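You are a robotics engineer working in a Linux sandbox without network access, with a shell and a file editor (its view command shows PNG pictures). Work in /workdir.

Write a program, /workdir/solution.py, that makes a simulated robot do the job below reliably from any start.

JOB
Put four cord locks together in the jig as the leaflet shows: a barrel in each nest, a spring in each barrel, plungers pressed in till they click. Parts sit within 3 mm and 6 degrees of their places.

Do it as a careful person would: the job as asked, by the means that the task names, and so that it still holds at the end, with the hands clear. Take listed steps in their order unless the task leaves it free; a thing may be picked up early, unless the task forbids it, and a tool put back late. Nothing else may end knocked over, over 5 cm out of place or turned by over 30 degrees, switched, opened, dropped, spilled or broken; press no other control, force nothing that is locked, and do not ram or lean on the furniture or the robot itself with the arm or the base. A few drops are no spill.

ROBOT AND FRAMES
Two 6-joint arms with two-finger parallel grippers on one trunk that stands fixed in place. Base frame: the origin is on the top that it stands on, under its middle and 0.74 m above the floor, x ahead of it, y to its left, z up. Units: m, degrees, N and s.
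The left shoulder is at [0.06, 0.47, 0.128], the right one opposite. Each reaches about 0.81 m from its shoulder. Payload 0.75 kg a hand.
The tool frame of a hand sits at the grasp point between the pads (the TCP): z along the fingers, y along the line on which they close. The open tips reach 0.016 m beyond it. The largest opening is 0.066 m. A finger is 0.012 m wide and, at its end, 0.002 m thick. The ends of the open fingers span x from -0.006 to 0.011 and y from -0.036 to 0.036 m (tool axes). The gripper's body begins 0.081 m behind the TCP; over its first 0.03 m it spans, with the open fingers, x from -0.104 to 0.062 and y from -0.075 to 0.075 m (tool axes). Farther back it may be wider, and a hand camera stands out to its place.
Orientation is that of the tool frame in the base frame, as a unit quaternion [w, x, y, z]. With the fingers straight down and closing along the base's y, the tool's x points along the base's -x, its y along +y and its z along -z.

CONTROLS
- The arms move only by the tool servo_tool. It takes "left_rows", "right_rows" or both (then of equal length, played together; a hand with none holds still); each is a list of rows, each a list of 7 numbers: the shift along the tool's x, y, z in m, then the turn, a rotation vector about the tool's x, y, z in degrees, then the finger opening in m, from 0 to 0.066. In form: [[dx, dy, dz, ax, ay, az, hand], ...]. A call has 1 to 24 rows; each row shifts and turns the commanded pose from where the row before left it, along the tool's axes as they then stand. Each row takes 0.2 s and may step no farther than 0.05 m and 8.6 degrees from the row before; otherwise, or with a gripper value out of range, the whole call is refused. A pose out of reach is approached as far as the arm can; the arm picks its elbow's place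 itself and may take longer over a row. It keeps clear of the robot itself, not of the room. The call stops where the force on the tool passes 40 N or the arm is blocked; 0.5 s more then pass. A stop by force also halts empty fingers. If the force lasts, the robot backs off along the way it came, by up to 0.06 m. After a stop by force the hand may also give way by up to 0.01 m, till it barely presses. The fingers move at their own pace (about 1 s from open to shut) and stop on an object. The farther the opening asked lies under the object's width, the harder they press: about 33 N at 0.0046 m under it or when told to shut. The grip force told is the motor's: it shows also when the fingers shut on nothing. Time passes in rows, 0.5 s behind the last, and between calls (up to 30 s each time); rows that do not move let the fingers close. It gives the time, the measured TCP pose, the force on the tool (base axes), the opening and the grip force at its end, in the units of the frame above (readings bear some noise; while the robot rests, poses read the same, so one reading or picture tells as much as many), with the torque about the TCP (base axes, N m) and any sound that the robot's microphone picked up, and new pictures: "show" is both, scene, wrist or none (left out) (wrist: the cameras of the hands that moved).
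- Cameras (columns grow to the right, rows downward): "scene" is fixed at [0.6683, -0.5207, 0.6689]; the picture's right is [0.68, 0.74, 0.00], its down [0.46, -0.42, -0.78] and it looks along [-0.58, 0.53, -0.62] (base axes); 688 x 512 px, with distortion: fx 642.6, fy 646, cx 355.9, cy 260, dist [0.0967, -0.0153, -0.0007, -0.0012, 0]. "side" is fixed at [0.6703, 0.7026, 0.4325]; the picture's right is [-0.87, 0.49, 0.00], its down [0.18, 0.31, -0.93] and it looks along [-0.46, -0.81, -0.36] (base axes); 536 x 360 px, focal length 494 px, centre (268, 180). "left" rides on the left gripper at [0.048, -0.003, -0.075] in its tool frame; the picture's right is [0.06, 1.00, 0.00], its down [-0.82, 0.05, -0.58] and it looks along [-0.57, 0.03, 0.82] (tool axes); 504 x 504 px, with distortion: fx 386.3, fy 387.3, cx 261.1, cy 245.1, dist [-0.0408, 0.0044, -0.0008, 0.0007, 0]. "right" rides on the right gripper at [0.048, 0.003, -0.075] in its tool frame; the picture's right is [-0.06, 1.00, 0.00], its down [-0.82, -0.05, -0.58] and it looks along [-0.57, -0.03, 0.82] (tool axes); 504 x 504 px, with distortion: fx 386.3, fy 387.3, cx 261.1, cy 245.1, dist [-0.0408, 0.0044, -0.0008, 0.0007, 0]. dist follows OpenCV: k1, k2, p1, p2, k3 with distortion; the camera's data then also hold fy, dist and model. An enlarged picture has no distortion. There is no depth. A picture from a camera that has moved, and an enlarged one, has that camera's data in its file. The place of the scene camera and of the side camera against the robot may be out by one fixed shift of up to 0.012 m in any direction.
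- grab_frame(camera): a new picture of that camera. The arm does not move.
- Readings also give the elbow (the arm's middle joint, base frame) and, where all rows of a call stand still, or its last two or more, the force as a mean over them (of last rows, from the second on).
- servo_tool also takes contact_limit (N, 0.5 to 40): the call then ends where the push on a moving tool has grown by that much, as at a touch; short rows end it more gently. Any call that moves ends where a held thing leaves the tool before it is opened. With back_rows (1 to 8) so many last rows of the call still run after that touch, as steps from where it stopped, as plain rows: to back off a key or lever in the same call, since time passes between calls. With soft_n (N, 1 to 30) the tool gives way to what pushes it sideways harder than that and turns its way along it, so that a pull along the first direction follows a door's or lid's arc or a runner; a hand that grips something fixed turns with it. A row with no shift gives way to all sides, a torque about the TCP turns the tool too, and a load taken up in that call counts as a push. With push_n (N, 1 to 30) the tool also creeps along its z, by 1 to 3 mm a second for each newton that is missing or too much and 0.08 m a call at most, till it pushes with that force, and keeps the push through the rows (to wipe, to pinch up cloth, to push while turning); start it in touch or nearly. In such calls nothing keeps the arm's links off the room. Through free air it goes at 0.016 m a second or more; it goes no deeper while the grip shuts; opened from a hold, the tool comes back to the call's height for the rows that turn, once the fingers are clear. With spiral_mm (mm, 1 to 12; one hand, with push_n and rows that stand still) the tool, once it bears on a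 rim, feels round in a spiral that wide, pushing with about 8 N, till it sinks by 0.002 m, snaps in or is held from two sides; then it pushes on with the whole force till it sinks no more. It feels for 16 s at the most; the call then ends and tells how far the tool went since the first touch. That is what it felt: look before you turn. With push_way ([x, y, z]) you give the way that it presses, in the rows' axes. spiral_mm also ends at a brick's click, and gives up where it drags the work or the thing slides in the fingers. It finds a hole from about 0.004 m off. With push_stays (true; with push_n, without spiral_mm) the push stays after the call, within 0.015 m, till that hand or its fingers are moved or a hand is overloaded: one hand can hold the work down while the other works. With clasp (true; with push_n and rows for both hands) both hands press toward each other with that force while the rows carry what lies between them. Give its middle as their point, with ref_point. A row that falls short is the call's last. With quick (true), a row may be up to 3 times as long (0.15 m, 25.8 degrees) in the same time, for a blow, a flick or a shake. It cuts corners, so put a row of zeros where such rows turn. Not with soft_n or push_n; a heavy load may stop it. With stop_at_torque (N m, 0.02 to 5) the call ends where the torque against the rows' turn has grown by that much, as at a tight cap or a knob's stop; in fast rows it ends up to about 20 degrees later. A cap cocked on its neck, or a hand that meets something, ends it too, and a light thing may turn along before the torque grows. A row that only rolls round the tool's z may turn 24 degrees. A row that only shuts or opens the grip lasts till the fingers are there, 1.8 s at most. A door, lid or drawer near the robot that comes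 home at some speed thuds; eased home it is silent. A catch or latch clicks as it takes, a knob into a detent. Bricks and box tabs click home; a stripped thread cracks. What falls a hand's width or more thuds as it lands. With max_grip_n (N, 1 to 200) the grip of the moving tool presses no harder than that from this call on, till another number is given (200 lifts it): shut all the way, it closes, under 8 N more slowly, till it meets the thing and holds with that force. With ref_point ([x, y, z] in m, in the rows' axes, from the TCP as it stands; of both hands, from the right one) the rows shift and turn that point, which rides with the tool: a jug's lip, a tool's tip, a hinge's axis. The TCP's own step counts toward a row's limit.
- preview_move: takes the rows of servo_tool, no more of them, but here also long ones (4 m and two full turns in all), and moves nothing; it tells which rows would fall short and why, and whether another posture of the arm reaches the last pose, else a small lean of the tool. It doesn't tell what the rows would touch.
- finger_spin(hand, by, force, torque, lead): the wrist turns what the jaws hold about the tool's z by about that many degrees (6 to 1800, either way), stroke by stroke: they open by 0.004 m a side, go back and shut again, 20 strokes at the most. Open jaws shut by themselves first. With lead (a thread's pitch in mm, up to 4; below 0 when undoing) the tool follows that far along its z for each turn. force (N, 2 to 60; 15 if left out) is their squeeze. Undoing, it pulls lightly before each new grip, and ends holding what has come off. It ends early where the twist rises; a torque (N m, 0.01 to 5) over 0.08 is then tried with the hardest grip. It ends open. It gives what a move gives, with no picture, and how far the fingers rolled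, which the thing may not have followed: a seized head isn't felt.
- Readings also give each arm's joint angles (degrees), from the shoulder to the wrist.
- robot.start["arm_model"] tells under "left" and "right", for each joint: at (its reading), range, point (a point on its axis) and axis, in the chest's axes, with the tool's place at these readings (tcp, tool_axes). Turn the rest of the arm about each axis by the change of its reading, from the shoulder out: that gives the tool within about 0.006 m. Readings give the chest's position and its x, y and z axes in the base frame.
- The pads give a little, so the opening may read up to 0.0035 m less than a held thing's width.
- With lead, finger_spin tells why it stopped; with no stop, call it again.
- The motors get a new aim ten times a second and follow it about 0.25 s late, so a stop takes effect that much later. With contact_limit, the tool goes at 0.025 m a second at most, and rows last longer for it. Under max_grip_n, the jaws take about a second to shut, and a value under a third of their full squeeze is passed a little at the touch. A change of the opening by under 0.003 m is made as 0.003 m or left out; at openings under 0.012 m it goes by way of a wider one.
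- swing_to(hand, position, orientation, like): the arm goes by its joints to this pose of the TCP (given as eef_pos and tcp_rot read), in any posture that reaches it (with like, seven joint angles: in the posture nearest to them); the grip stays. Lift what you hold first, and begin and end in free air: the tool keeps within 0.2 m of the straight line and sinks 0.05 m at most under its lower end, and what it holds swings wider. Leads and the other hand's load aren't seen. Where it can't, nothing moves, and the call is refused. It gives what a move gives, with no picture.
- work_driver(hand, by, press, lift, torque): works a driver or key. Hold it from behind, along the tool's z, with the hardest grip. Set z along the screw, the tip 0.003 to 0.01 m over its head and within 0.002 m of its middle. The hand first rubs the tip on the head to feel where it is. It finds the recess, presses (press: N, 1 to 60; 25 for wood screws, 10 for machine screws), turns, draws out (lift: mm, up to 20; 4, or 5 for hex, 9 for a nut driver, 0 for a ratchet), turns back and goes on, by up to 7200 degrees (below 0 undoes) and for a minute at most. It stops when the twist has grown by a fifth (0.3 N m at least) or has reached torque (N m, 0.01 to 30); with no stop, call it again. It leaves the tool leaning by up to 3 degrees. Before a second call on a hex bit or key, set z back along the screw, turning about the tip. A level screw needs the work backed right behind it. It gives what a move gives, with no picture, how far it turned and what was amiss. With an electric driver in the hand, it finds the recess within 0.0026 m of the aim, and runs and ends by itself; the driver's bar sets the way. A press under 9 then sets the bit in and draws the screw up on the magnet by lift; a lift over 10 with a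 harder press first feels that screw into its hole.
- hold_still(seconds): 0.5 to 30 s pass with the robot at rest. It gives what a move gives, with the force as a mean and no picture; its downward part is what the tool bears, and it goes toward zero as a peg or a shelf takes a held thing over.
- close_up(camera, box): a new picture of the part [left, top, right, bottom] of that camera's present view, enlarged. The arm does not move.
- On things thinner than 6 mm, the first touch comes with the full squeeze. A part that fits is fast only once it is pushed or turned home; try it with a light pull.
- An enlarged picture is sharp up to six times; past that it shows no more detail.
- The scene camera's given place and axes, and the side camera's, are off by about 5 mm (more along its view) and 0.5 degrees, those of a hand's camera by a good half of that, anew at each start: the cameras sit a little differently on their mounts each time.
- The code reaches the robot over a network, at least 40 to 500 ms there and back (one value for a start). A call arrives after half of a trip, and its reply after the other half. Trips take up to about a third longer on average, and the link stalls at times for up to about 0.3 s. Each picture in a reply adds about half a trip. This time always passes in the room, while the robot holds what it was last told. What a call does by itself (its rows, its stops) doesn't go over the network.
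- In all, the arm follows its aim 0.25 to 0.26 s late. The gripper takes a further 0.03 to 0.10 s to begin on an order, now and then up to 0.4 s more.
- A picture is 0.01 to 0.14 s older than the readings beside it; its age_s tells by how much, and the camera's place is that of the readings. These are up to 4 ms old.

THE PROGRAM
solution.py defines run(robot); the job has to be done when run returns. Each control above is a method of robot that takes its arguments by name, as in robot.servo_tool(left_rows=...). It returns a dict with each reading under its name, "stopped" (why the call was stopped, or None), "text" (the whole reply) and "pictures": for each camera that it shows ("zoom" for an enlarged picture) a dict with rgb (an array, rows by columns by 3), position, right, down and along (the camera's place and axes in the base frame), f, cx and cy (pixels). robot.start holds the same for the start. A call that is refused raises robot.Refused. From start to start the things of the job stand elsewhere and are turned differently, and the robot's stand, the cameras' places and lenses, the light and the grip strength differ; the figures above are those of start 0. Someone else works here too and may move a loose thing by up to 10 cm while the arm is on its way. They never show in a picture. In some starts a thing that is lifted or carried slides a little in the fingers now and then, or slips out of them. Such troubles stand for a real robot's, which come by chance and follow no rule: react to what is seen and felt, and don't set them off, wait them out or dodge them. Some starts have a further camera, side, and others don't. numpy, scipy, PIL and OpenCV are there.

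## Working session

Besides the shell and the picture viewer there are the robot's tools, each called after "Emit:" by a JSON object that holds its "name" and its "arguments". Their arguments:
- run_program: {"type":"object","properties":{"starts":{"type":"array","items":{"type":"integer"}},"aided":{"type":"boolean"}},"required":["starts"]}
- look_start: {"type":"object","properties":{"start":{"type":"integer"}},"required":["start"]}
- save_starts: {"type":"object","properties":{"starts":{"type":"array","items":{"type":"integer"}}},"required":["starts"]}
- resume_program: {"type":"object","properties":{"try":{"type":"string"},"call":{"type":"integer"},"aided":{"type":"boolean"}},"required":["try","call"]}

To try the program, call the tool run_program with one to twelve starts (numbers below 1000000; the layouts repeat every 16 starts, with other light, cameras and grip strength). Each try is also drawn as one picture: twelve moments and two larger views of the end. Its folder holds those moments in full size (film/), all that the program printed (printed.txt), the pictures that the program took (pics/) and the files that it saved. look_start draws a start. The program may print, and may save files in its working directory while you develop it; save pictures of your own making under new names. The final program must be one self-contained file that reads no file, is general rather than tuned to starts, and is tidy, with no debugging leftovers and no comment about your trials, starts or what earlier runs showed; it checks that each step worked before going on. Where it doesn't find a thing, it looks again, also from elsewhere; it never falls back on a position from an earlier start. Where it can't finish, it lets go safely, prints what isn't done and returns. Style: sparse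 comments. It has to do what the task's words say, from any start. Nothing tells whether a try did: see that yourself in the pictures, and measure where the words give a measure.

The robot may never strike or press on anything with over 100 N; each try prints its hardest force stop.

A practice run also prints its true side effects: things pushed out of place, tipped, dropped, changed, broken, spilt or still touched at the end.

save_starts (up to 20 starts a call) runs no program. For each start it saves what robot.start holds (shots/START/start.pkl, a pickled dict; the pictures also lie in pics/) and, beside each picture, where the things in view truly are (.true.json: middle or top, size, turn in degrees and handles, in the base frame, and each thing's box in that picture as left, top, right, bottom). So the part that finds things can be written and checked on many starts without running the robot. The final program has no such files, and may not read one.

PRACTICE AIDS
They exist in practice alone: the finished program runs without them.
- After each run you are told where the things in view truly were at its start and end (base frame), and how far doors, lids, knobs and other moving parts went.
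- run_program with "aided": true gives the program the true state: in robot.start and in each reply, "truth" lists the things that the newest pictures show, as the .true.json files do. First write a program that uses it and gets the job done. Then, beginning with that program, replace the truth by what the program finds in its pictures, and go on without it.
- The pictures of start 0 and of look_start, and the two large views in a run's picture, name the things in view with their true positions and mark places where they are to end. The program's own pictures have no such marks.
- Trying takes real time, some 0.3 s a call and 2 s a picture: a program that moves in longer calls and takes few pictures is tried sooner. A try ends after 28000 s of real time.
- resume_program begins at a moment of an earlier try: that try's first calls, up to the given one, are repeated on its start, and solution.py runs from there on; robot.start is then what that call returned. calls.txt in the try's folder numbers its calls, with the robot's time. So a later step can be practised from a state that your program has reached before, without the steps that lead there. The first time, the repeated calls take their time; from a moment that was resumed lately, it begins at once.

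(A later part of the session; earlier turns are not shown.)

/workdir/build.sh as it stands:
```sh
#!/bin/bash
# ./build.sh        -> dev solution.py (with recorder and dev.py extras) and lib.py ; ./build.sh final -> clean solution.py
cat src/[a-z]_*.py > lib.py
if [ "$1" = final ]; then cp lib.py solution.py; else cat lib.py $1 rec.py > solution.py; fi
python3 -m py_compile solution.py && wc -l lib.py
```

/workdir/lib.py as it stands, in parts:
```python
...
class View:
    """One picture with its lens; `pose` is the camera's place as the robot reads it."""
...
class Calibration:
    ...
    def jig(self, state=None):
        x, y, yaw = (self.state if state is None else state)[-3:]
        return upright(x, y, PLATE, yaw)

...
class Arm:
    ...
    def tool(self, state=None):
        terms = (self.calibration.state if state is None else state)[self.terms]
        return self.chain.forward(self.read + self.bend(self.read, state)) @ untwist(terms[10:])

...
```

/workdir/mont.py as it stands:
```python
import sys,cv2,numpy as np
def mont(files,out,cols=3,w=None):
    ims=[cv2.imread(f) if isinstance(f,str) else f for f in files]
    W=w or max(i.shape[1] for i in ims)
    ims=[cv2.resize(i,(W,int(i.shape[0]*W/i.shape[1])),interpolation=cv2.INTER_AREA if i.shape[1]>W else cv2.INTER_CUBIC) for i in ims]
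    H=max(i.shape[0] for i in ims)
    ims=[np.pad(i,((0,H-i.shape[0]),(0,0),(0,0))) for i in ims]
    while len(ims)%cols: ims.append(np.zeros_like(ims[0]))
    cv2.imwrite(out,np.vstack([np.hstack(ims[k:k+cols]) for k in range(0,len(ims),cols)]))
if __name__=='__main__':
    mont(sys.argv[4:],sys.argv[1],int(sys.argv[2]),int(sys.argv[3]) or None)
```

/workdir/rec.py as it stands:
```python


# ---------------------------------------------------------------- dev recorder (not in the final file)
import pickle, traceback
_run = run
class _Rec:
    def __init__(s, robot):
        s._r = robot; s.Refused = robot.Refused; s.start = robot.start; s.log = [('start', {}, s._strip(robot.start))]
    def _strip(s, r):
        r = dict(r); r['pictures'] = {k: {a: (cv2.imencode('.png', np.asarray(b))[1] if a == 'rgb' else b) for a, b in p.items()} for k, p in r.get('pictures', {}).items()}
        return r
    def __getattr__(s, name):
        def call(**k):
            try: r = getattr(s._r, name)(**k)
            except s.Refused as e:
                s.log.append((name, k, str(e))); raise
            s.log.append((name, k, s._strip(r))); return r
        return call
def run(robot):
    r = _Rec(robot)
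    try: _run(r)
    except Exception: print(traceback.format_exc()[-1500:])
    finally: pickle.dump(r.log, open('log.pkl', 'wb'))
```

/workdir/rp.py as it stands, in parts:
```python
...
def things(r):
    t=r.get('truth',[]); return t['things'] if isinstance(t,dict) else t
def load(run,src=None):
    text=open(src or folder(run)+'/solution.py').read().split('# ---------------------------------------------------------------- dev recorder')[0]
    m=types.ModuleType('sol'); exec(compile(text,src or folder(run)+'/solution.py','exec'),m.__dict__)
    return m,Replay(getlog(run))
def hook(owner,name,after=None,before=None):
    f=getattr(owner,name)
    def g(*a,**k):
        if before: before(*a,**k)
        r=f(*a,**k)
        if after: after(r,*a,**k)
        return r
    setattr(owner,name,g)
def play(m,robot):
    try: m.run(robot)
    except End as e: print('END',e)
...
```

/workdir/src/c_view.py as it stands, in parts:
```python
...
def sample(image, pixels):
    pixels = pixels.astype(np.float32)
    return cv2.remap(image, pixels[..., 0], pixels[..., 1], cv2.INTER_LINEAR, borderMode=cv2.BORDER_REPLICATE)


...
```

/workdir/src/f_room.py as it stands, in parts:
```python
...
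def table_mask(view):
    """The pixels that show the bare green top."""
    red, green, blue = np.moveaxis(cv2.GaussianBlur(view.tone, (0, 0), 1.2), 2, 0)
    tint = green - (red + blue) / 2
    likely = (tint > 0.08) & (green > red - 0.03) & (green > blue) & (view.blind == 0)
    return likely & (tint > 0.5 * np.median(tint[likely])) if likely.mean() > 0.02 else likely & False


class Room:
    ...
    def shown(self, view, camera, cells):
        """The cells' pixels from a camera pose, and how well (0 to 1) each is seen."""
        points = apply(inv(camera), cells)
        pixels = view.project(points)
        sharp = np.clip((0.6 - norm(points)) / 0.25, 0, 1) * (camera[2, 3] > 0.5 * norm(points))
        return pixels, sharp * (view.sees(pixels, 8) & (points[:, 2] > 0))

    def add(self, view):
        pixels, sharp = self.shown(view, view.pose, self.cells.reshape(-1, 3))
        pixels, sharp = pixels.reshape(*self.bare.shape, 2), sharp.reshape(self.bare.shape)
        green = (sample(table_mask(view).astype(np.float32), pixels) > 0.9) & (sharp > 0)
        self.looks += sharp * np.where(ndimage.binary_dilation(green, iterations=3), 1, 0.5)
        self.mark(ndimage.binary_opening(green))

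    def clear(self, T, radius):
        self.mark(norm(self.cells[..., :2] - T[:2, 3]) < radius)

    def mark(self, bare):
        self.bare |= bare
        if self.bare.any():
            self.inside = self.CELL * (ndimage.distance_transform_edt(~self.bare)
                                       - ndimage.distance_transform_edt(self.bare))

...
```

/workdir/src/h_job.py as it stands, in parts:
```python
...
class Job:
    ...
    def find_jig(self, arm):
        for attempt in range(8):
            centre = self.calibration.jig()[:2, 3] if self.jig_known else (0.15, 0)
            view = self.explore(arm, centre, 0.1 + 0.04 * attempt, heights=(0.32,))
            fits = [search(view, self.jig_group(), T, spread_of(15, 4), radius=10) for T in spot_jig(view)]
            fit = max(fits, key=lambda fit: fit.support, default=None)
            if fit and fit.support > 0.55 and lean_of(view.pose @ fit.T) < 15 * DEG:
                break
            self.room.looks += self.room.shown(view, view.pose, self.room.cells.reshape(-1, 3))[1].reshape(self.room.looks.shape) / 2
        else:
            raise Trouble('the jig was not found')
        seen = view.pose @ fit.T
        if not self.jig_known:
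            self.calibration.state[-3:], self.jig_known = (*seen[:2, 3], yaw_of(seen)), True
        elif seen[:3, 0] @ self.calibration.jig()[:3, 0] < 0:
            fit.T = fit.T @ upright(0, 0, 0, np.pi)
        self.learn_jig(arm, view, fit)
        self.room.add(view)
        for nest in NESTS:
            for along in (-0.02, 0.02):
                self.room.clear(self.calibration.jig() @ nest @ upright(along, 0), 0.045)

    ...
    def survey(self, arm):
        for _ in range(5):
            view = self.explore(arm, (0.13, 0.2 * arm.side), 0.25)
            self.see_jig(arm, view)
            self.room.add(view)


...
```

View /workdir/tmp/a.png

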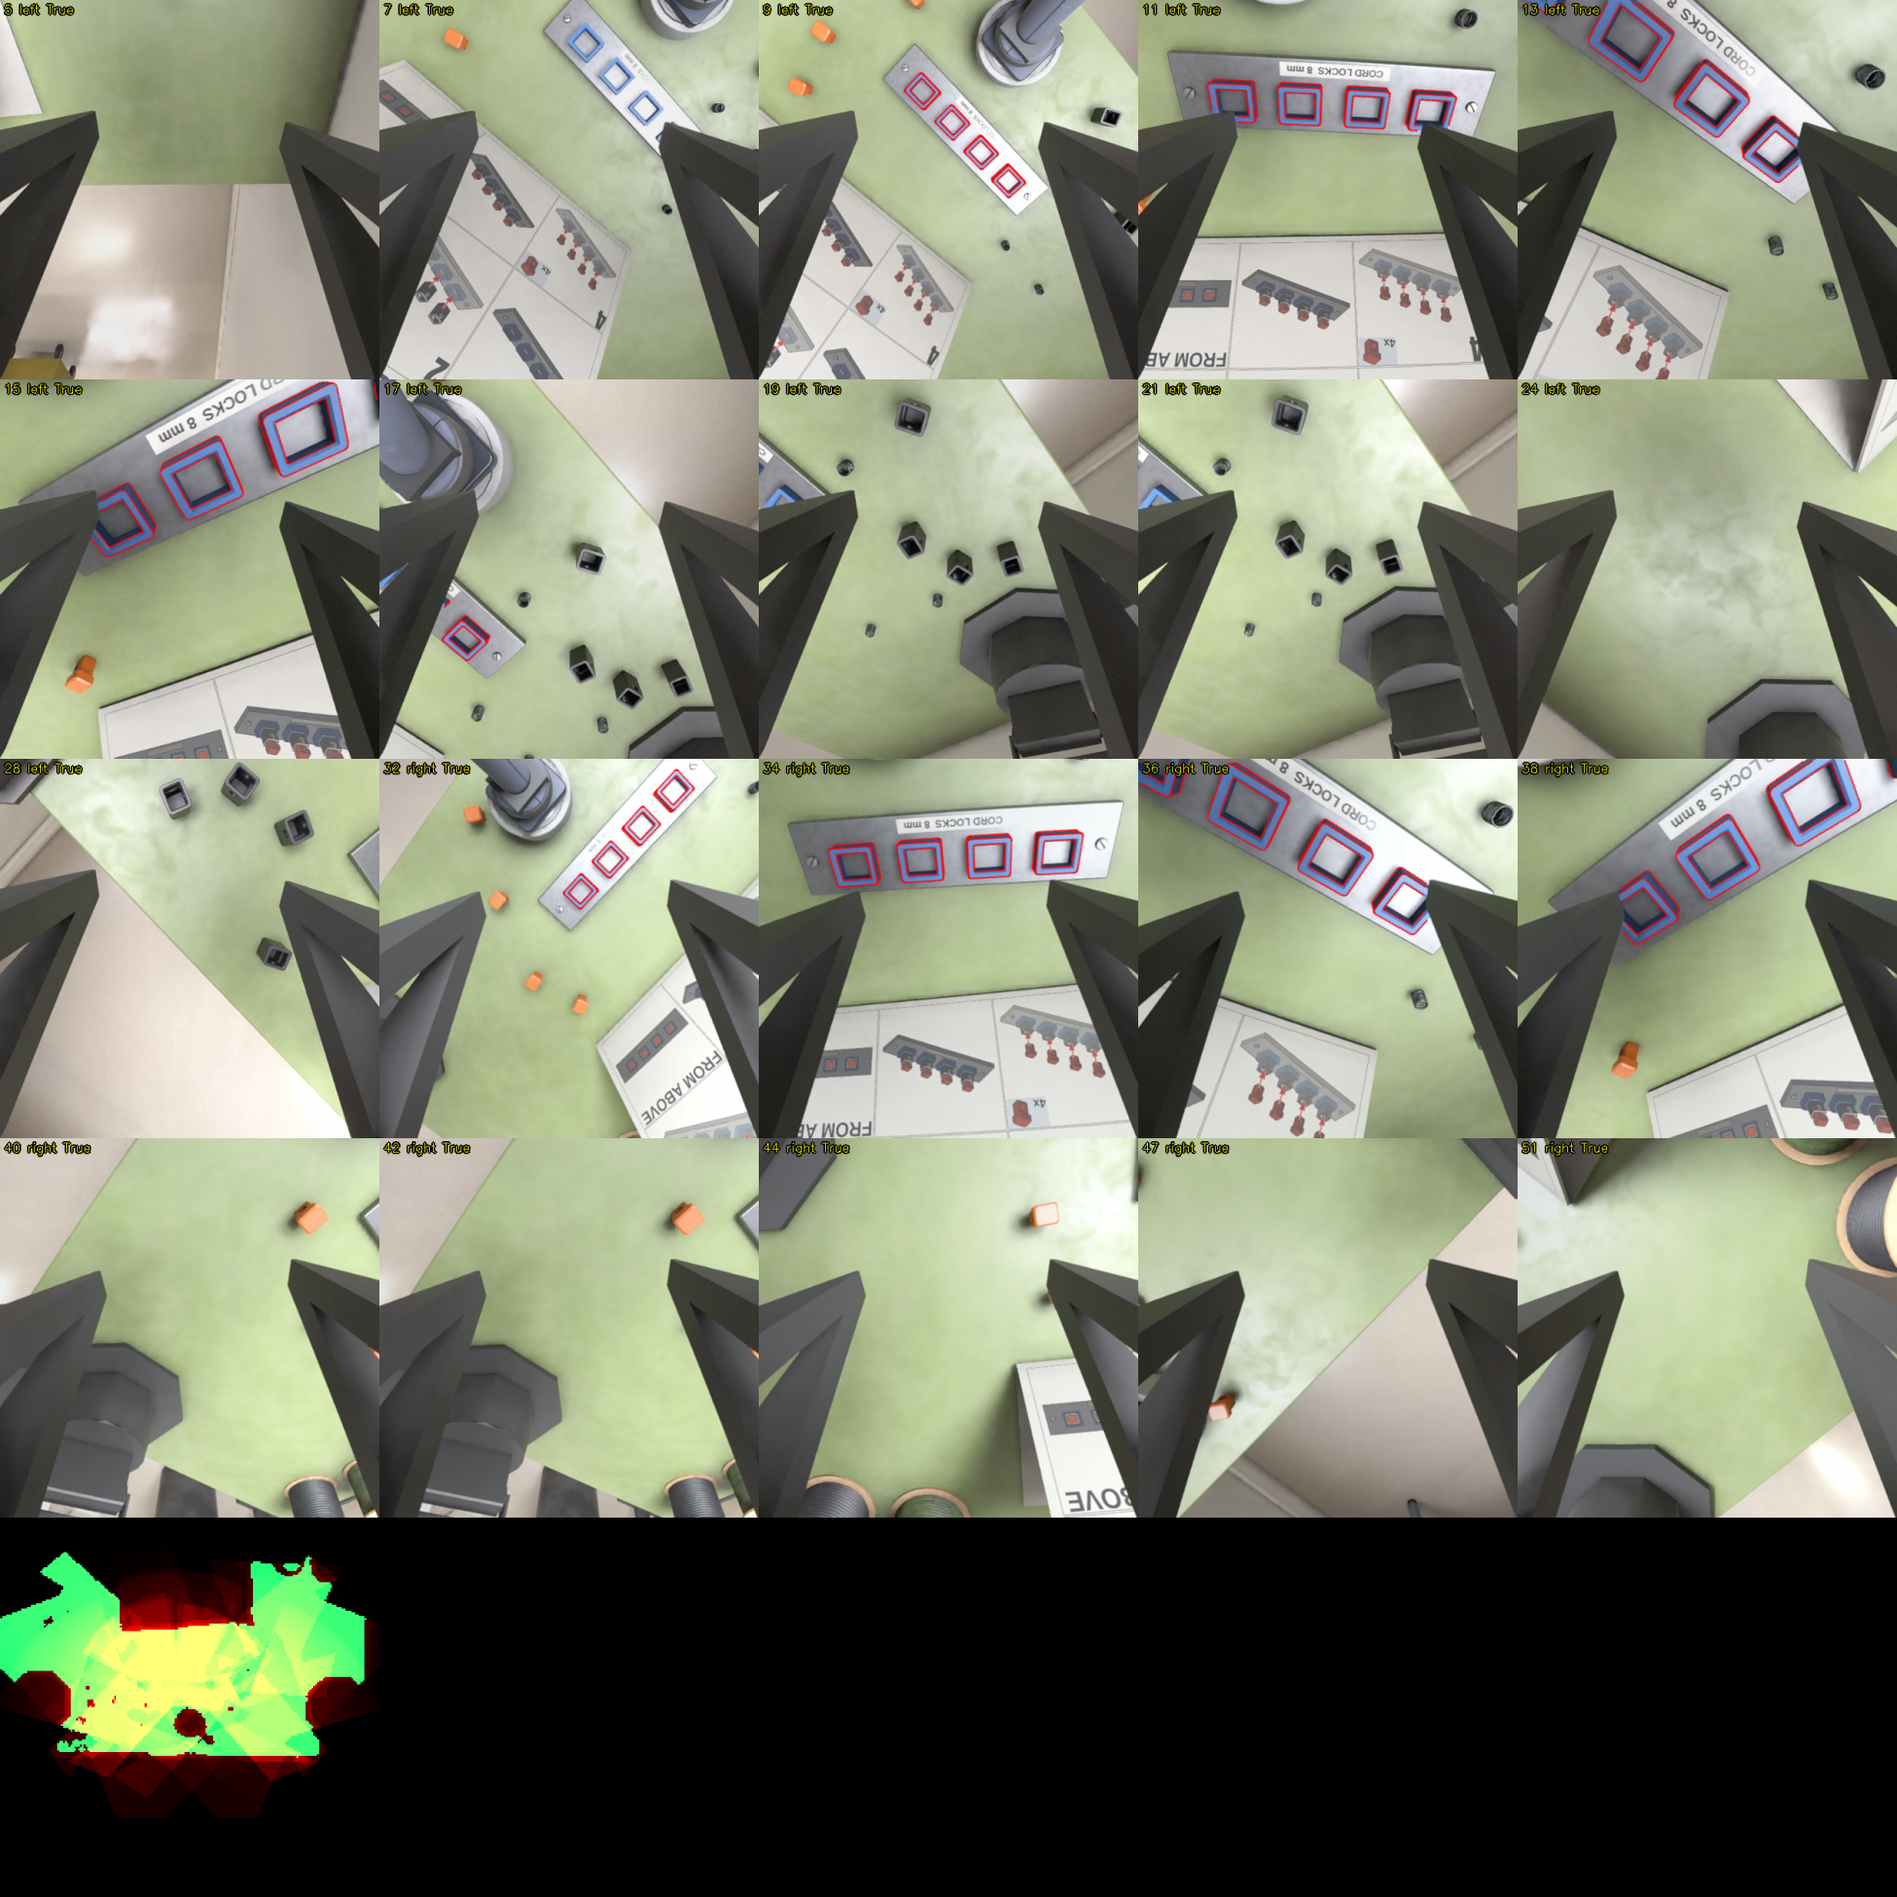

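```bash
cd /workdir && python3 - <<'E'
s=open('src/f_room.py').read()
a=s.index("    def add(self, view):"); b=s.index("    def clear(self")
s=s[:a]+'''    def add(self, view, sure=True):
        pixels, sharp = self.shown(view, view.pose, self.cells.reshape(-1, 3))
        pixels, sharp = pixels.reshape(*self.bare.shape, 2), sharp.reshape(self.bare.shape)
        self.looks += sharp
        if sure:
            self.mark(ndimage.binary_opening((sample(table_mask(view).astype(np.float32), pixels) > 0.9) & (sharp > 0)))

'''+s[b:]
open('src/f_room.py','w').write(s)
s=open('src/h_job.py').read()
s=s.replace("            self.room.looks += self.room.shown(view, view.pose, self.room.cells.reshape(-1, 3))[1].reshape(self.room.looks.shape) / 2\n","            self.room.add(view, sure=False)\n")
s=s.replace("for _ in range(5):","for _ in range(4):")
open('src/h_job.py','w').write(s)
E
./build.sh
```

```text
830 lib.py
```

Emit:
{"name": "run_program", "arguments": {"starts": [0,1,5,6,8,10,12,13], "aided": true}}

```text
start 0: the program ran to its end; ended at 85 s after 40 calls; force stops 0; side effects: none; picture: runs/008_start0/film.png
truly, at the start (base frame, m): cord lock barrel middle [0.288, -0.237, 0.016], turned 109.0 degrees; steel spring middle [-0.015, -0.148, 0.008], turned 99.0 degrees; cord lock barrel middle [0.276, -0.179, 0.016], turned 135.0 degrees; steel spring middle [0.188, -0.098, 0.008], turned 99.0 degrees; cord lock barrel middle [0.136, -0.252, 0.016], turned 48.0 degrees; steel spring middle [0.043, -0.157, 0.008], turned 91.0 degrees; cord lock barrel middle [0.24, -0.125, 0.016], turned 111.0 degrees; steel spring middle [0.095, -0.213, 0.008], turned 61.0 degrees; cord lock plunger middle [0.238, 0.206, 0.014], turned 92.0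 degrees; cord lock plunger middle [0.041, 0.203, 0.014], turned 71.0 degrees; cord lock plunger middle [0.183, 0.211, 0.014], turned 86.0 degrees; cord lock plunger middle [0.157, 0.299, 0.014], turned 94.0 degrees
truly, at the end (base frame, m): cord lock barrel middle [0.288, -0.237, 0.016], turned 109.0 degrees; steel spring middle [-0.015, -0.148, 0.008], turned 99.0 degrees; cord lock barrel middle [0.276, -0.179, 0.016], turned 135.0 degrees; steel spring middle [0.188, -0.098, 0.008], turned 99.0 degrees; cord lock barrel middle [0.136, -0.252, 0.016], turned 48.0 degrees; steel spring middle [0.043, -0.157, 0.008], turned 91.0 degrees; cord lock barrel middle [0.24, -0.125, 0.016], turned 111.0 degrees; steel spring middle [0.095, -0.213, 0.008], turned 61.0 degrees; cord lock plunger middle [0.238, 0.206, 0.014], turned 92.0 degrees; cord lock plunger middle [0.041, 0.203, 0.014], turned 71.0 degrees; cord lock plunger middle [0.183, 0.211, 0.014], turned 86.0 degrees; cord lock plunger middle [0.157, 0.299, 0.014], turned 94.0 degrees

start 1: the program ran to its end; ended at 123 s after 47 calls; force stops 0; side effects: none; picture: runs/008_start1/film.png
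truly, at the start (base frame, m): cord lock barrel middle [-0.001, 0.338, 0.016], turned -119.0 degrees; cord lock barrel middle [-0.018, 0.244, 0.016], turned -91.0 degrees; steel spring middle [0.253, 0.102, 0.008], turned -75.0 degrees; cord lock barrel middle [0.031, 0.188, 0.016], turned -95.0 degrees; steel spring middle [0.208, 0.333, 0.008], turned -79.0 degrees; cord lock barrel middle [0.086, 0.277, 0.016], turned -112.0 degrees; steel spring middle [0.264, 0.177, 0.008], turned -97.0 degrees; cord lock plunger middle [-0.002, -0.17, 0.014], turned -114.0 degrees; cord lock plunger middle [0.178, -0.098, 0.014], turned -92.0 degrees; cord lock plunger middle [0.276, -0.145, 0.014], turned -88.0 degrees; cord lock plunger middle [0.041, -0.09, 0.014], turned -58.0 degrees; shock cord reel middle [0.5, -0.43, 0.043], turned 30.0 degrees; shock cord reel middle [0.52, -0.31, 0.043], turned 154.0 degrees; leaflet middle [0.447, 0.153, 0.133], turned -79.0 degrees
truly, at the end (base frame, m): cord lock barrel middle [-0.001, 0.338, 0.016], turned -119.0 degrees; steel spring middle [0.056, 0.329, 0.008], turned -99.0 degrees; cord lock barrel middle [-0.018, 0.244, 0.016], turned -91.0 degrees; steel spring middle [0.253, 0.102, 0.008], turned -75.0 degrees; cord lock barrel middle [0.031, 0.188, 0.016], turned -95.0 degrees; steel spring middle [0.208, 0.333, 0.008], turned -79.0 degrees; cord lock barrel middle [0.086, 0.277, 0.016], turned -112.0 degrees; steel spring middle [0.264, 0.177, 0.008], turned -97.0 degrees; cord lock plunger middle [-0.002, -0.17, 0.014], turned -114.0 degrees; cord lock plunger middle [0.178, -0.098, 0.014], turned -92.0 degrees; cord lock plunger middle [0.276, -0.145, 0.014], turned -88.0 degrees; cord lock plunger middle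 [0.041, -0.09, 0.014], turned -58.0 degrees; shock cord reel middle [0.5, -0.43, 0.043], turned 30.0 degrees; shock cord reel middle [0.52, -0.31, 0.043], turned 154.0 degrees; leaflet middle [0.447, 0.153, 0.133], turned -79.0 degrees

start 5: the program ran to its end; ended at 95 s after 44 calls; force stops 0; side effects: none; picture: runs/008_start5/film.png
truly, at the start (base frame, m): cord lock barrel middle [0.14, 0.339, 0.016], turned -92.0 degrees; steel spring middle [0.039, 0.234, 0.008], turned -116.0 degrees; cord lock barrel middle [0.016, 0.165, 0.016], turned -106.0 degrees; cord lock barrel middle [-0.005, 0.29, 0.016], turned -74.0 degrees; steel spring middle [0.152, 0.266, 0.008], turned -122.0 degrees; cord lock barrel middle [0.108, 0.24, 0.016], turned -87.0 degrees; steel spring middle [0.12, 0.295, 0.008], turned -111.0 degrees; cord lock plunger middle [0.028, -0.147, 0.014], turned -101.0 degrees; cord lock plunger middle [0.097, -0.197, 0.014], turned -110.0 degrees; cord lock plunger middle [0.089, -0.144, 0.014], turned -69.0 degrees; cord lock plunger middle [0.118, -0.241, 0.014], turned -51.0 degrees; shock cord reel middle [0.5, -0.43, 0.043], turned 30.0 degrees; shock cord reel middle [0.52, -0.31, 0.043], turned 154.0 degrees; leaflet middle [0.328, -0.008, 0.133], turned -92.0 degrees
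truly, at the end (base frame, m): cord lock barrel middle [0.14, 0.339, 0.016], turned -92.0 degrees; steel spring middle [0.039, 0.234, 0.008], turned -116.0 degrees; cord lock barrel middle [0.016, 0.165, 0.016], turned -106.0 degrees; steel spring middle [0.033, 0.116, 0.008], turned -61.0 degrees; cord lock barrel middle [-0.005, 0.29, 0.016], turned -74.0 degrees; steel spring middle [0.152, 0.266, 0.008], turned -122.0 degrees; cord lock barrel middle [0.108, 0.24, 0.016], turned -87.0 degrees; steel spring middle [0.12, 0.295, 0.008], turned -111.0 degrees; cord lock plunger middle [0.028, -0.147, 0.014], turned -101.0 degrees; cord lock plunger middle [0.097, -0.197, 0.014], turned -110.0 degrees; cord lock plunger middle [0.089, -0.144, 0.014], turned -69.0 degrees; cord lock plunger middle [0.118, -0.241, 0.014], turned -51.0 degrees; shock cord reel middle [0.5, -0.43, 0.043], turned 30.0 degrees; shock cord reel middle [0.52, -0.31, 0.043], turned 154.0 degrees

start 6: the program ran to its end; ended at 118 s after 43 calls; force stops 0; side effects: none; picture: runs/008_start6/film.png
truly, at the start (base frame, m): cord lock barrel middle [0.259, -0.132, 0.016], turned 118.0 degrees; steel spring middle [0.1, -0.271, 0.008], turned 127.0 degrees; cord lock barrel middle [0.307, -0.151, 0.016], turned 134.0 degrees; steel spring middle [0.205, -0.062, 0.008], turned 82.0 degrees; cord lock barrel middle [0.245, -0.226, 0.016], turned 96.0 degrees; steel spring middle [-0.032, -0.167, 0.008], turned 106.0 degrees; cord lock barrel middle [0.134, -0.201, 0.016], turned 93.0 degrees; steel spring middle [0.066, -0.239, 0.008], turned 55.0 degrees; cord lock plunger middle [0.248, 0.205, 0.014], turned 117.0 degrees; cord lock plunger middle [0.036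, 0.233, 0.014], turned 82.0 degrees; cord lock plunger middle [0.162, 0.203, 0.014], turned 68.0 degrees; cord lock plunger middle [0.169, 0.295, 0.014], turned 123.0 degrees
truly, at the end (base frame, m): cord lock barrel middle [0.259, -0.132, 0.016], turned 118.0 degrees; steel spring middle [0.1, -0.271, 0.008], turned 127.0 degrees; cord lock barrel middle [0.307, -0.151, 0.016], turned 134.0 degrees; steel spring middle [0.205, -0.062, 0.008], turned 82.0 degrees; cord lock barrel middle [0.245, -0.226, 0.016], turned 96.0 degrees; steel spring middle [-0.032, -0.167, 0.008], turned 106.0 degrees; cord lock barrel middle [0.134, -0.201, 0.016], turned 93.0 degrees; steel spring middle [0.066, -0.239, 0.008], turned 55.0 degrees; cord lock plunger middle [0.248, 0.205, 0.014], turned 117.0 degrees; cord lock plunger middle [0.036, 0.233, 0.014], turned 82.0 degrees; cord lock plunger middle [0.162, 0.203, 0.014], turned 68.0 degrees; cord lock plunger middle [0.169, 0.295, 0.014], turned 123.0 degrees

start 8: the program ran to its end; ended at 84 s after 40 calls; force stops 0; side effects: none; picture: runs/008_start8/film.png
truly, at the start (base frame, m): cord lock barrel middle [0.032, 0.321, 0.016], turned -99.0 degrees; steel spring middle [0.184, 0.283, 0.008], turned -55.0 degrees; cord lock barrel middle [-0.012, 0.21, 0.016], turned -88.0 degrees; steel spring middle [0.041, 0.164, 0.008], turned -73.0 degrees; cord lock barrel middle [0.134, 0.342, 0.016], turned -96.0 degrees; steel spring middle [0.184, 0.352, 0.008], turned -72.0 degrees; cord lock barrel middle [0.033, 0.117, 0.016], turned -51.0 degrees; steel spring middle [0.147, 0.283, 0.008], turned -55.0 degrees; cord lock plunger middle [0.063, -0.162, 0.014], turned -115.0 degrees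; cord lock plunger middle [0.022, -0.23, 0.014], turned -77.0 degrees; cord lock plunger middle [0.112, -0.181, 0.014], turned -89.0 degrees; cord lock plunger middle [0.2, -0.129, 0.014], turned -62.0 degrees; shock cord reel middle [0.5, -0.43, 0.043], turned 30.0 degrees; shock cord reel middle [0.52, -0.31, 0.043], turned 154.0 degrees
truly, at the end (base frame, m): cord lock barrel middle [0.032, 0.321, 0.016], turned -99.0 degrees; steel spring middle [0.184, 0.283, 0.008], turned -55.0 degrees; cord lock barrel middle [-0.012, 0.21, 0.016], turned -88.0 degrees; steel spring middle [0.041, 0.164, 0.008], turned -73.0 degrees; cord lock barrel middle [0.134, 0.342, 0.016], turned -96.0 degrees; steel spring middle [0.184, 0.352, 0.008], turned -72.0 degrees; cord lock barrel middle [0.033, 0.117, 0.016], turned -51.0 degrees; steel spring middle [0.147, 0.283, 0.008], turned -55.0 degrees; cord lock plunger middle [0.063, -0.162, 0.014], turned -115.0 degrees; cord lock plunger middle [0.022, -0.23, 0.014], turned -77.0 degrees; cord lock plunger middle [0.112, -0.181, 0.014], turned -89.0 degrees; cord lock plunger middle [0.2, -0.129, 0.014], turned -62.0 degrees; shock cord reel middle [0.5, -0.43, 0.043], turned 30.0 degrees; shock cord reel middle [0.52, -0.31, 0.043], turned 154.0 degrees; leaflet middle [0.385, 0.064, 0.133], turned -83.0 degrees

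start 10: the program ran to its end; ended at 103 s after 45 calls; force stops 0; side effects: none; picture: runs/008_start10/film.png
truly, at the start (base frame, m): cord lock barrel middle [0.244, -0.269, 0.016], turned 59.0 degrees; steel spring middle [0.119, -0.215, 0.008], turned 62.0 degrees; cord lock barrel middle [0.274, -0.068, 0.016], turned 84.0 degrees; steel spring middle [0.139, -0.159, 0.008], turned 67.0 degrees; cord lock barrel middle [0.224, -0.176, 0.016], turned 108.0 degrees; steel spring middle [0.123, -0.287, 0.008], turned 56.0 degrees; cord lock barrel middle [0.172, -0.233, 0.016], turned 98.0 degrees; steel spring middle [0.055, -0.175, 0.008], turned 99.0 degrees; cord lock plunger middle [0.064, 0.144, 0.014], turned 94.0 degrees; cord lock plunger middle [0.069, 0.208, 0.014], turned 126.0 degrees; cord lock plunger middle [0.041, 0.091, 0.014], turned 115.0 degrees; cord lock plunger middle [0.227, 0.245, 0.014], turned 69.0 degrees
truly, at the end (base frame, m): cord lock barrel middle [0.244, -0.269, 0.016], turned 59.0 degrees; steel spring middle [0.119, -0.215, 0.008], turned 62.0 degrees; cord lock barrel middle [0.274, -0.068, 0.016], turned 84.0 degrees; steel spring middle [0.139, -0.159, 0.008], turned 67.0 degrees; cord lock barrel middle [0.224, -0.176, 0.016], turned 108.0 degrees; steel spring middle [0.123, -0.287, 0.008], turned 56.0 degrees; cord lock barrel middle [0.172, -0.233, 0.016], turned 98.0 degrees; steel spring middle [0.055, -0.175, 0.008], turned 99.0 degrees; cord lock plunger middle [0.064, 0.144, 0.014], turned 94.0 degrees; cord lock plunger middle [0.069, 0.208, 0.014], turned 126.0 degrees; cord lock plunger middle [0.041, 0.091, 0.014], turned 115.0 degrees; cord lock plunger middle [0.227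, 0.245, 0.014], turned 69.0 degrees

start 12: the program ran to its end; ended at 100 s after 43 calls; force stops 0; side effects: none; picture: runs/008_start12/film.png
truly, at the start (base frame, m): cord lock barrel middle [-0.009, 0.332, 0.016], turned -104.0 degrees; steel spring middle [0.124, 0.221, 0.008], turned -96.0 degrees; cord lock barrel middle [-0.039, 0.239, 0.016], turned -55.0 degrees; steel spring middle [0.176, 0.229, 0.008], turned -113.0 degrees; cord lock barrel middle [0.105, 0.343, 0.016], turned -78.0 degrees; steel spring middle [0.142, 0.329, 0.008], turned -93.0 degrees; cord lock barrel middle [0.193, 0.168, 0.016], turned -71.0 degrees; steel spring middle [0.142, 0.253, 0.008], turned -96.0 degrees; cord lock plunger middle [-0.019, -0.162, 0.014], turned -63.0 degrees; cord lock plunger middle [0.213, -0.206, 0.014], turned -122.0 degrees; cord lock plunger middle [0.25, -0.125, 0.014], turned -100.0 degrees; cord lock plunger middle [0.038, -0.225, 0.014], turned -86.0 degrees; shock cord reel middle [0.5, -0.43, 0.043], turned 30.0 degrees; shock cord reel middle [0.52, -0.31, 0.043], turned 154.0 degrees; leaflet middle [0.378, 0.134, 0.133], turned -86.0 degrees
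truly, at the end (base frame, m): cord lock barrel middle [-0.009, 0.332, 0.016], turned -104.0 degrees; steel spring middle [0.124, 0.221, 0.008], turned -96.0 degrees; cord lock barrel middle [-0.039, 0.239, 0.016], turned -55.0 degrees; steel spring middle [0.176, 0.229, 0.008], turned -113.0 degrees; cord lock barrel middle [0.105, 0.343, 0.016], turned -78.0 degrees; steel spring middle [0.142, 0.329, 0.008], turned -93.0 degrees; cord lock barrel middle [0.193, 0.168, 0.016], turned -71.0 degrees; steel spring middle [0.142, 0.253, 0.008], turned -96.0 degrees; cord lock plunger middle [-0.019, -0.162, 0.014], turned -63.0 degrees; cord lock plunger middle [0.213, -0.206, 0.014], turned -122.0 degrees; cord lock plunger middle [0.25, -0.125, 0.014], turned -100.0 degrees; cord lock plunger middle [0.038, -0.225, 0.014], turned -86.0 degrees; shock cord reel middle [0.5, -0.43, 0.043], turned 30.0 degrees; shock cord reel middle [0.52, -0.31, 0.043], turned 154.0 degrees; leaflet middle [0.378, 0.134, 0.133], turned -86.0 degrees

start 13: the program ran to its end; ended at 109 s after 50 calls; force stops 0; side effects: none; picture: runs/008_start13/film.png
truly, at the start (base frame, m): cord lock barrel middle [0.284, -0.167, 0.016], turned 82.0 degrees; steel spring middle [-0.017, -0.203, 0.008], turned 123.0 degrees; cord lock barrel middle [0.206, -0.136, 0.016], turned 75.0 degrees; steel spring middle [0.159, -0.175, 0.008], turned 55.0 degrees; cord lock barrel middle [0.182, -0.263, 0.016], turned 99.0 degrees; steel spring middle [0.122, -0.286, 0.008], turned 114.0 degrees; cord lock barrel middle [0.228, -0.182, 0.016], turned 111.0 degrees; steel spring middle [0.034, -0.211, 0.008], turned 58.0 degrees; cord lock plunger middle [0.062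, 0.15, 0.014], turned 106.0 degrees; cord lock plunger middle [0.172, 0.279, 0.014], turned 111.0 degrees; cord lock plunger middle [0.231, 0.133, 0.014], turned 74.0 degrees; cord lock plunger middle [0.191, 0.145, 0.014], turned 88.0 degrees
truly, at the end (base frame, m): cord lock barrel middle [0.284, -0.167, 0.016], turned 82.0 degrees; steel spring middle [-0.017, -0.203, 0.008], turned 123.0 degrees; cord lock barrel middle [0.206, -0.136, 0.016], turned 75.0 degrees; steel spring middle [0.159, -0.175, 0.008], turned 55.0 degrees; cord lock barrel middle [0.182, -0.263, 0.016], turned 99.0 degrees; steel spring middle [0.122, -0.286, 0.008], turned 114.0 degrees; cord lock barrel middle [0.228, -0.182, 0.016], turned 111.0 degrees; steel spring middle [0.034, -0.211, 0.008], turned 58.0 degrees; cord lock plunger middle [0.062, 0.15, 0.014], turned 106.0 degrees; cord lock plunger middle [0.172, 0.279, 0.014], turned 111.0 degrees; cord lock plunger middle [0.231, 0.133, 0.014], turned 74.0 degrees; cord lock plunger middle [0.191, 0.145, 0.014], turned 88.0 degrees
```

```bash
cd /workdir && cat runs/008*/printed.txt | head; cat > mkdata.py <<'E'
from rp import *
D=[]
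for run in sorted(glob.glob('runs/00[78]_*')):
    run=run.split('/')[1]; m,robot=load(run); V=[]; J=[]
    hook(m.Job,'__init__',lambda r,s,*a:J.append(s))
    hook(m.Job,'look',lambda v,job,arm:V.append((robot.n,v,arm,arm.read.copy(),robot.last['pictures'][arm.name])))
    S=[]; hook(m.Job,'learn_jig',lambda r,job,arm,v,fit:S.append(round(fit.support,2)))
    play(m,robot)
    T={}
    for n,k,r in robot.log:
        for t in things(r): T[t['name'],tuple(t['centre'])]=t
    job=J[0]
    for n,v,arm,read,pic in V:
        arm.read=read; D.append(dict(run=run,n=n,pic=pic,blind=v.blind,pose=v.pose,final=arm.tool()@arm.mount,truth=list(T.values()),jig=job.calibration.jig(),arm=arm.name))
    print(run,len(V),S,job.calibration.state[-3:]/[.001,.001,m.DEG],[a.mount_known for a in job.arms])
    cv2.imwrite(f'tmp/map_{run}.png',cv2.resize(np.dstack([job.room.bare*120,job.room.bare*255,np.clip(job.room.looks*60,0,255)]).astype(np.uint8)[::-1,::-1],(400,318),interpolation=0))
pickle.dump(D,open('tmp/views.pkl','wb'))
E
./py mkdata.py; python3 mont.py tmp/b.png 5 0 tmp/map_*.png; cat > tmp/t.py <<'E'
from rp import *
import lib
D=pickle.load(open('tmp/views.pkl','rb')); ims=[]
for run in sorted({d['run'] for d in D})[2:]:
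    R=[d for d in D if d['run']==run]
    for d in [R[k] for k in (2,5,6,-4,-2)]:
        v=lib.View(d['pic']); v.blind=d['blind']; M=lib.table_mask(v); im=v.rgb[...,::-1].copy()
        cs,_=cv2.findContours(M.astype(np.uint8),cv2.RETR_LIST,cv2.CHAIN_APPROX_NONE); cv2.drawContours(im,cs,-1,(255,0,255),1)
        cv2.putText(im,run[4:]+' %d'%d['n'],(5,22),0,.8,(0,255,255),2); ims.append(im)
mont(ims,'tmp/a.png',8,250)
E
./py tmp/t.py
```

```text
007_start11 21 [0.84, 0.82, 0.88, 0.86, 0.85] [141.89   7.63  88.38] [True, True]
007_start2 20 [0.83, 0.9, 0.91, 0.89, 0.87, 0.81, 0.87, 0.89, 0.89] [122.23  40.14  88.93] [True, True]
008_start0 17 [0.87, 0.85] [167.62  11.05  89.99] [True, True]
008_start1 18 [0.78, 0.86, 0.89, 0.9, 0.88, 0.87, 0.72, 0.92] [120.17  43.18  89.22] [True, True]
008_start10 17 [0.88, 0.87, 0.91, 0.91, 0.82, 0.86, 0.88, 0.88, 0.88] [124.85   9.43  89.78] [True, True]
008_start12 17 [0.79, 0.82, 0.82, 0.85, 0.86, 0.74, 0.84, 0.82, 0.91, 0.89, 0.89] [126.62  41.97  90.46] [True, True]
008_start13 20 [0.83, 0.77, 0.86, 0.93, 0.85, 0.84, 0.81] [122.35   9.64  90.45] [True, True]
008_start5 17 [0.74, 0.82, 0.8, 0.8, 0.82, 0.84, 0.84, 0.91, 0.92, 0.91] [122.55  42.15  90.45] [True, True]
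008_start6 17 [0.86, 0.87, 0.88, 0.9, 0.85, 0.89, 0.89, 0.89] [119.45   9.13  90.5 ] [True, True]
008_start8 17 [0.79, 0.56, 0.72] [136.66  31.23  89.09] [True, True]
```

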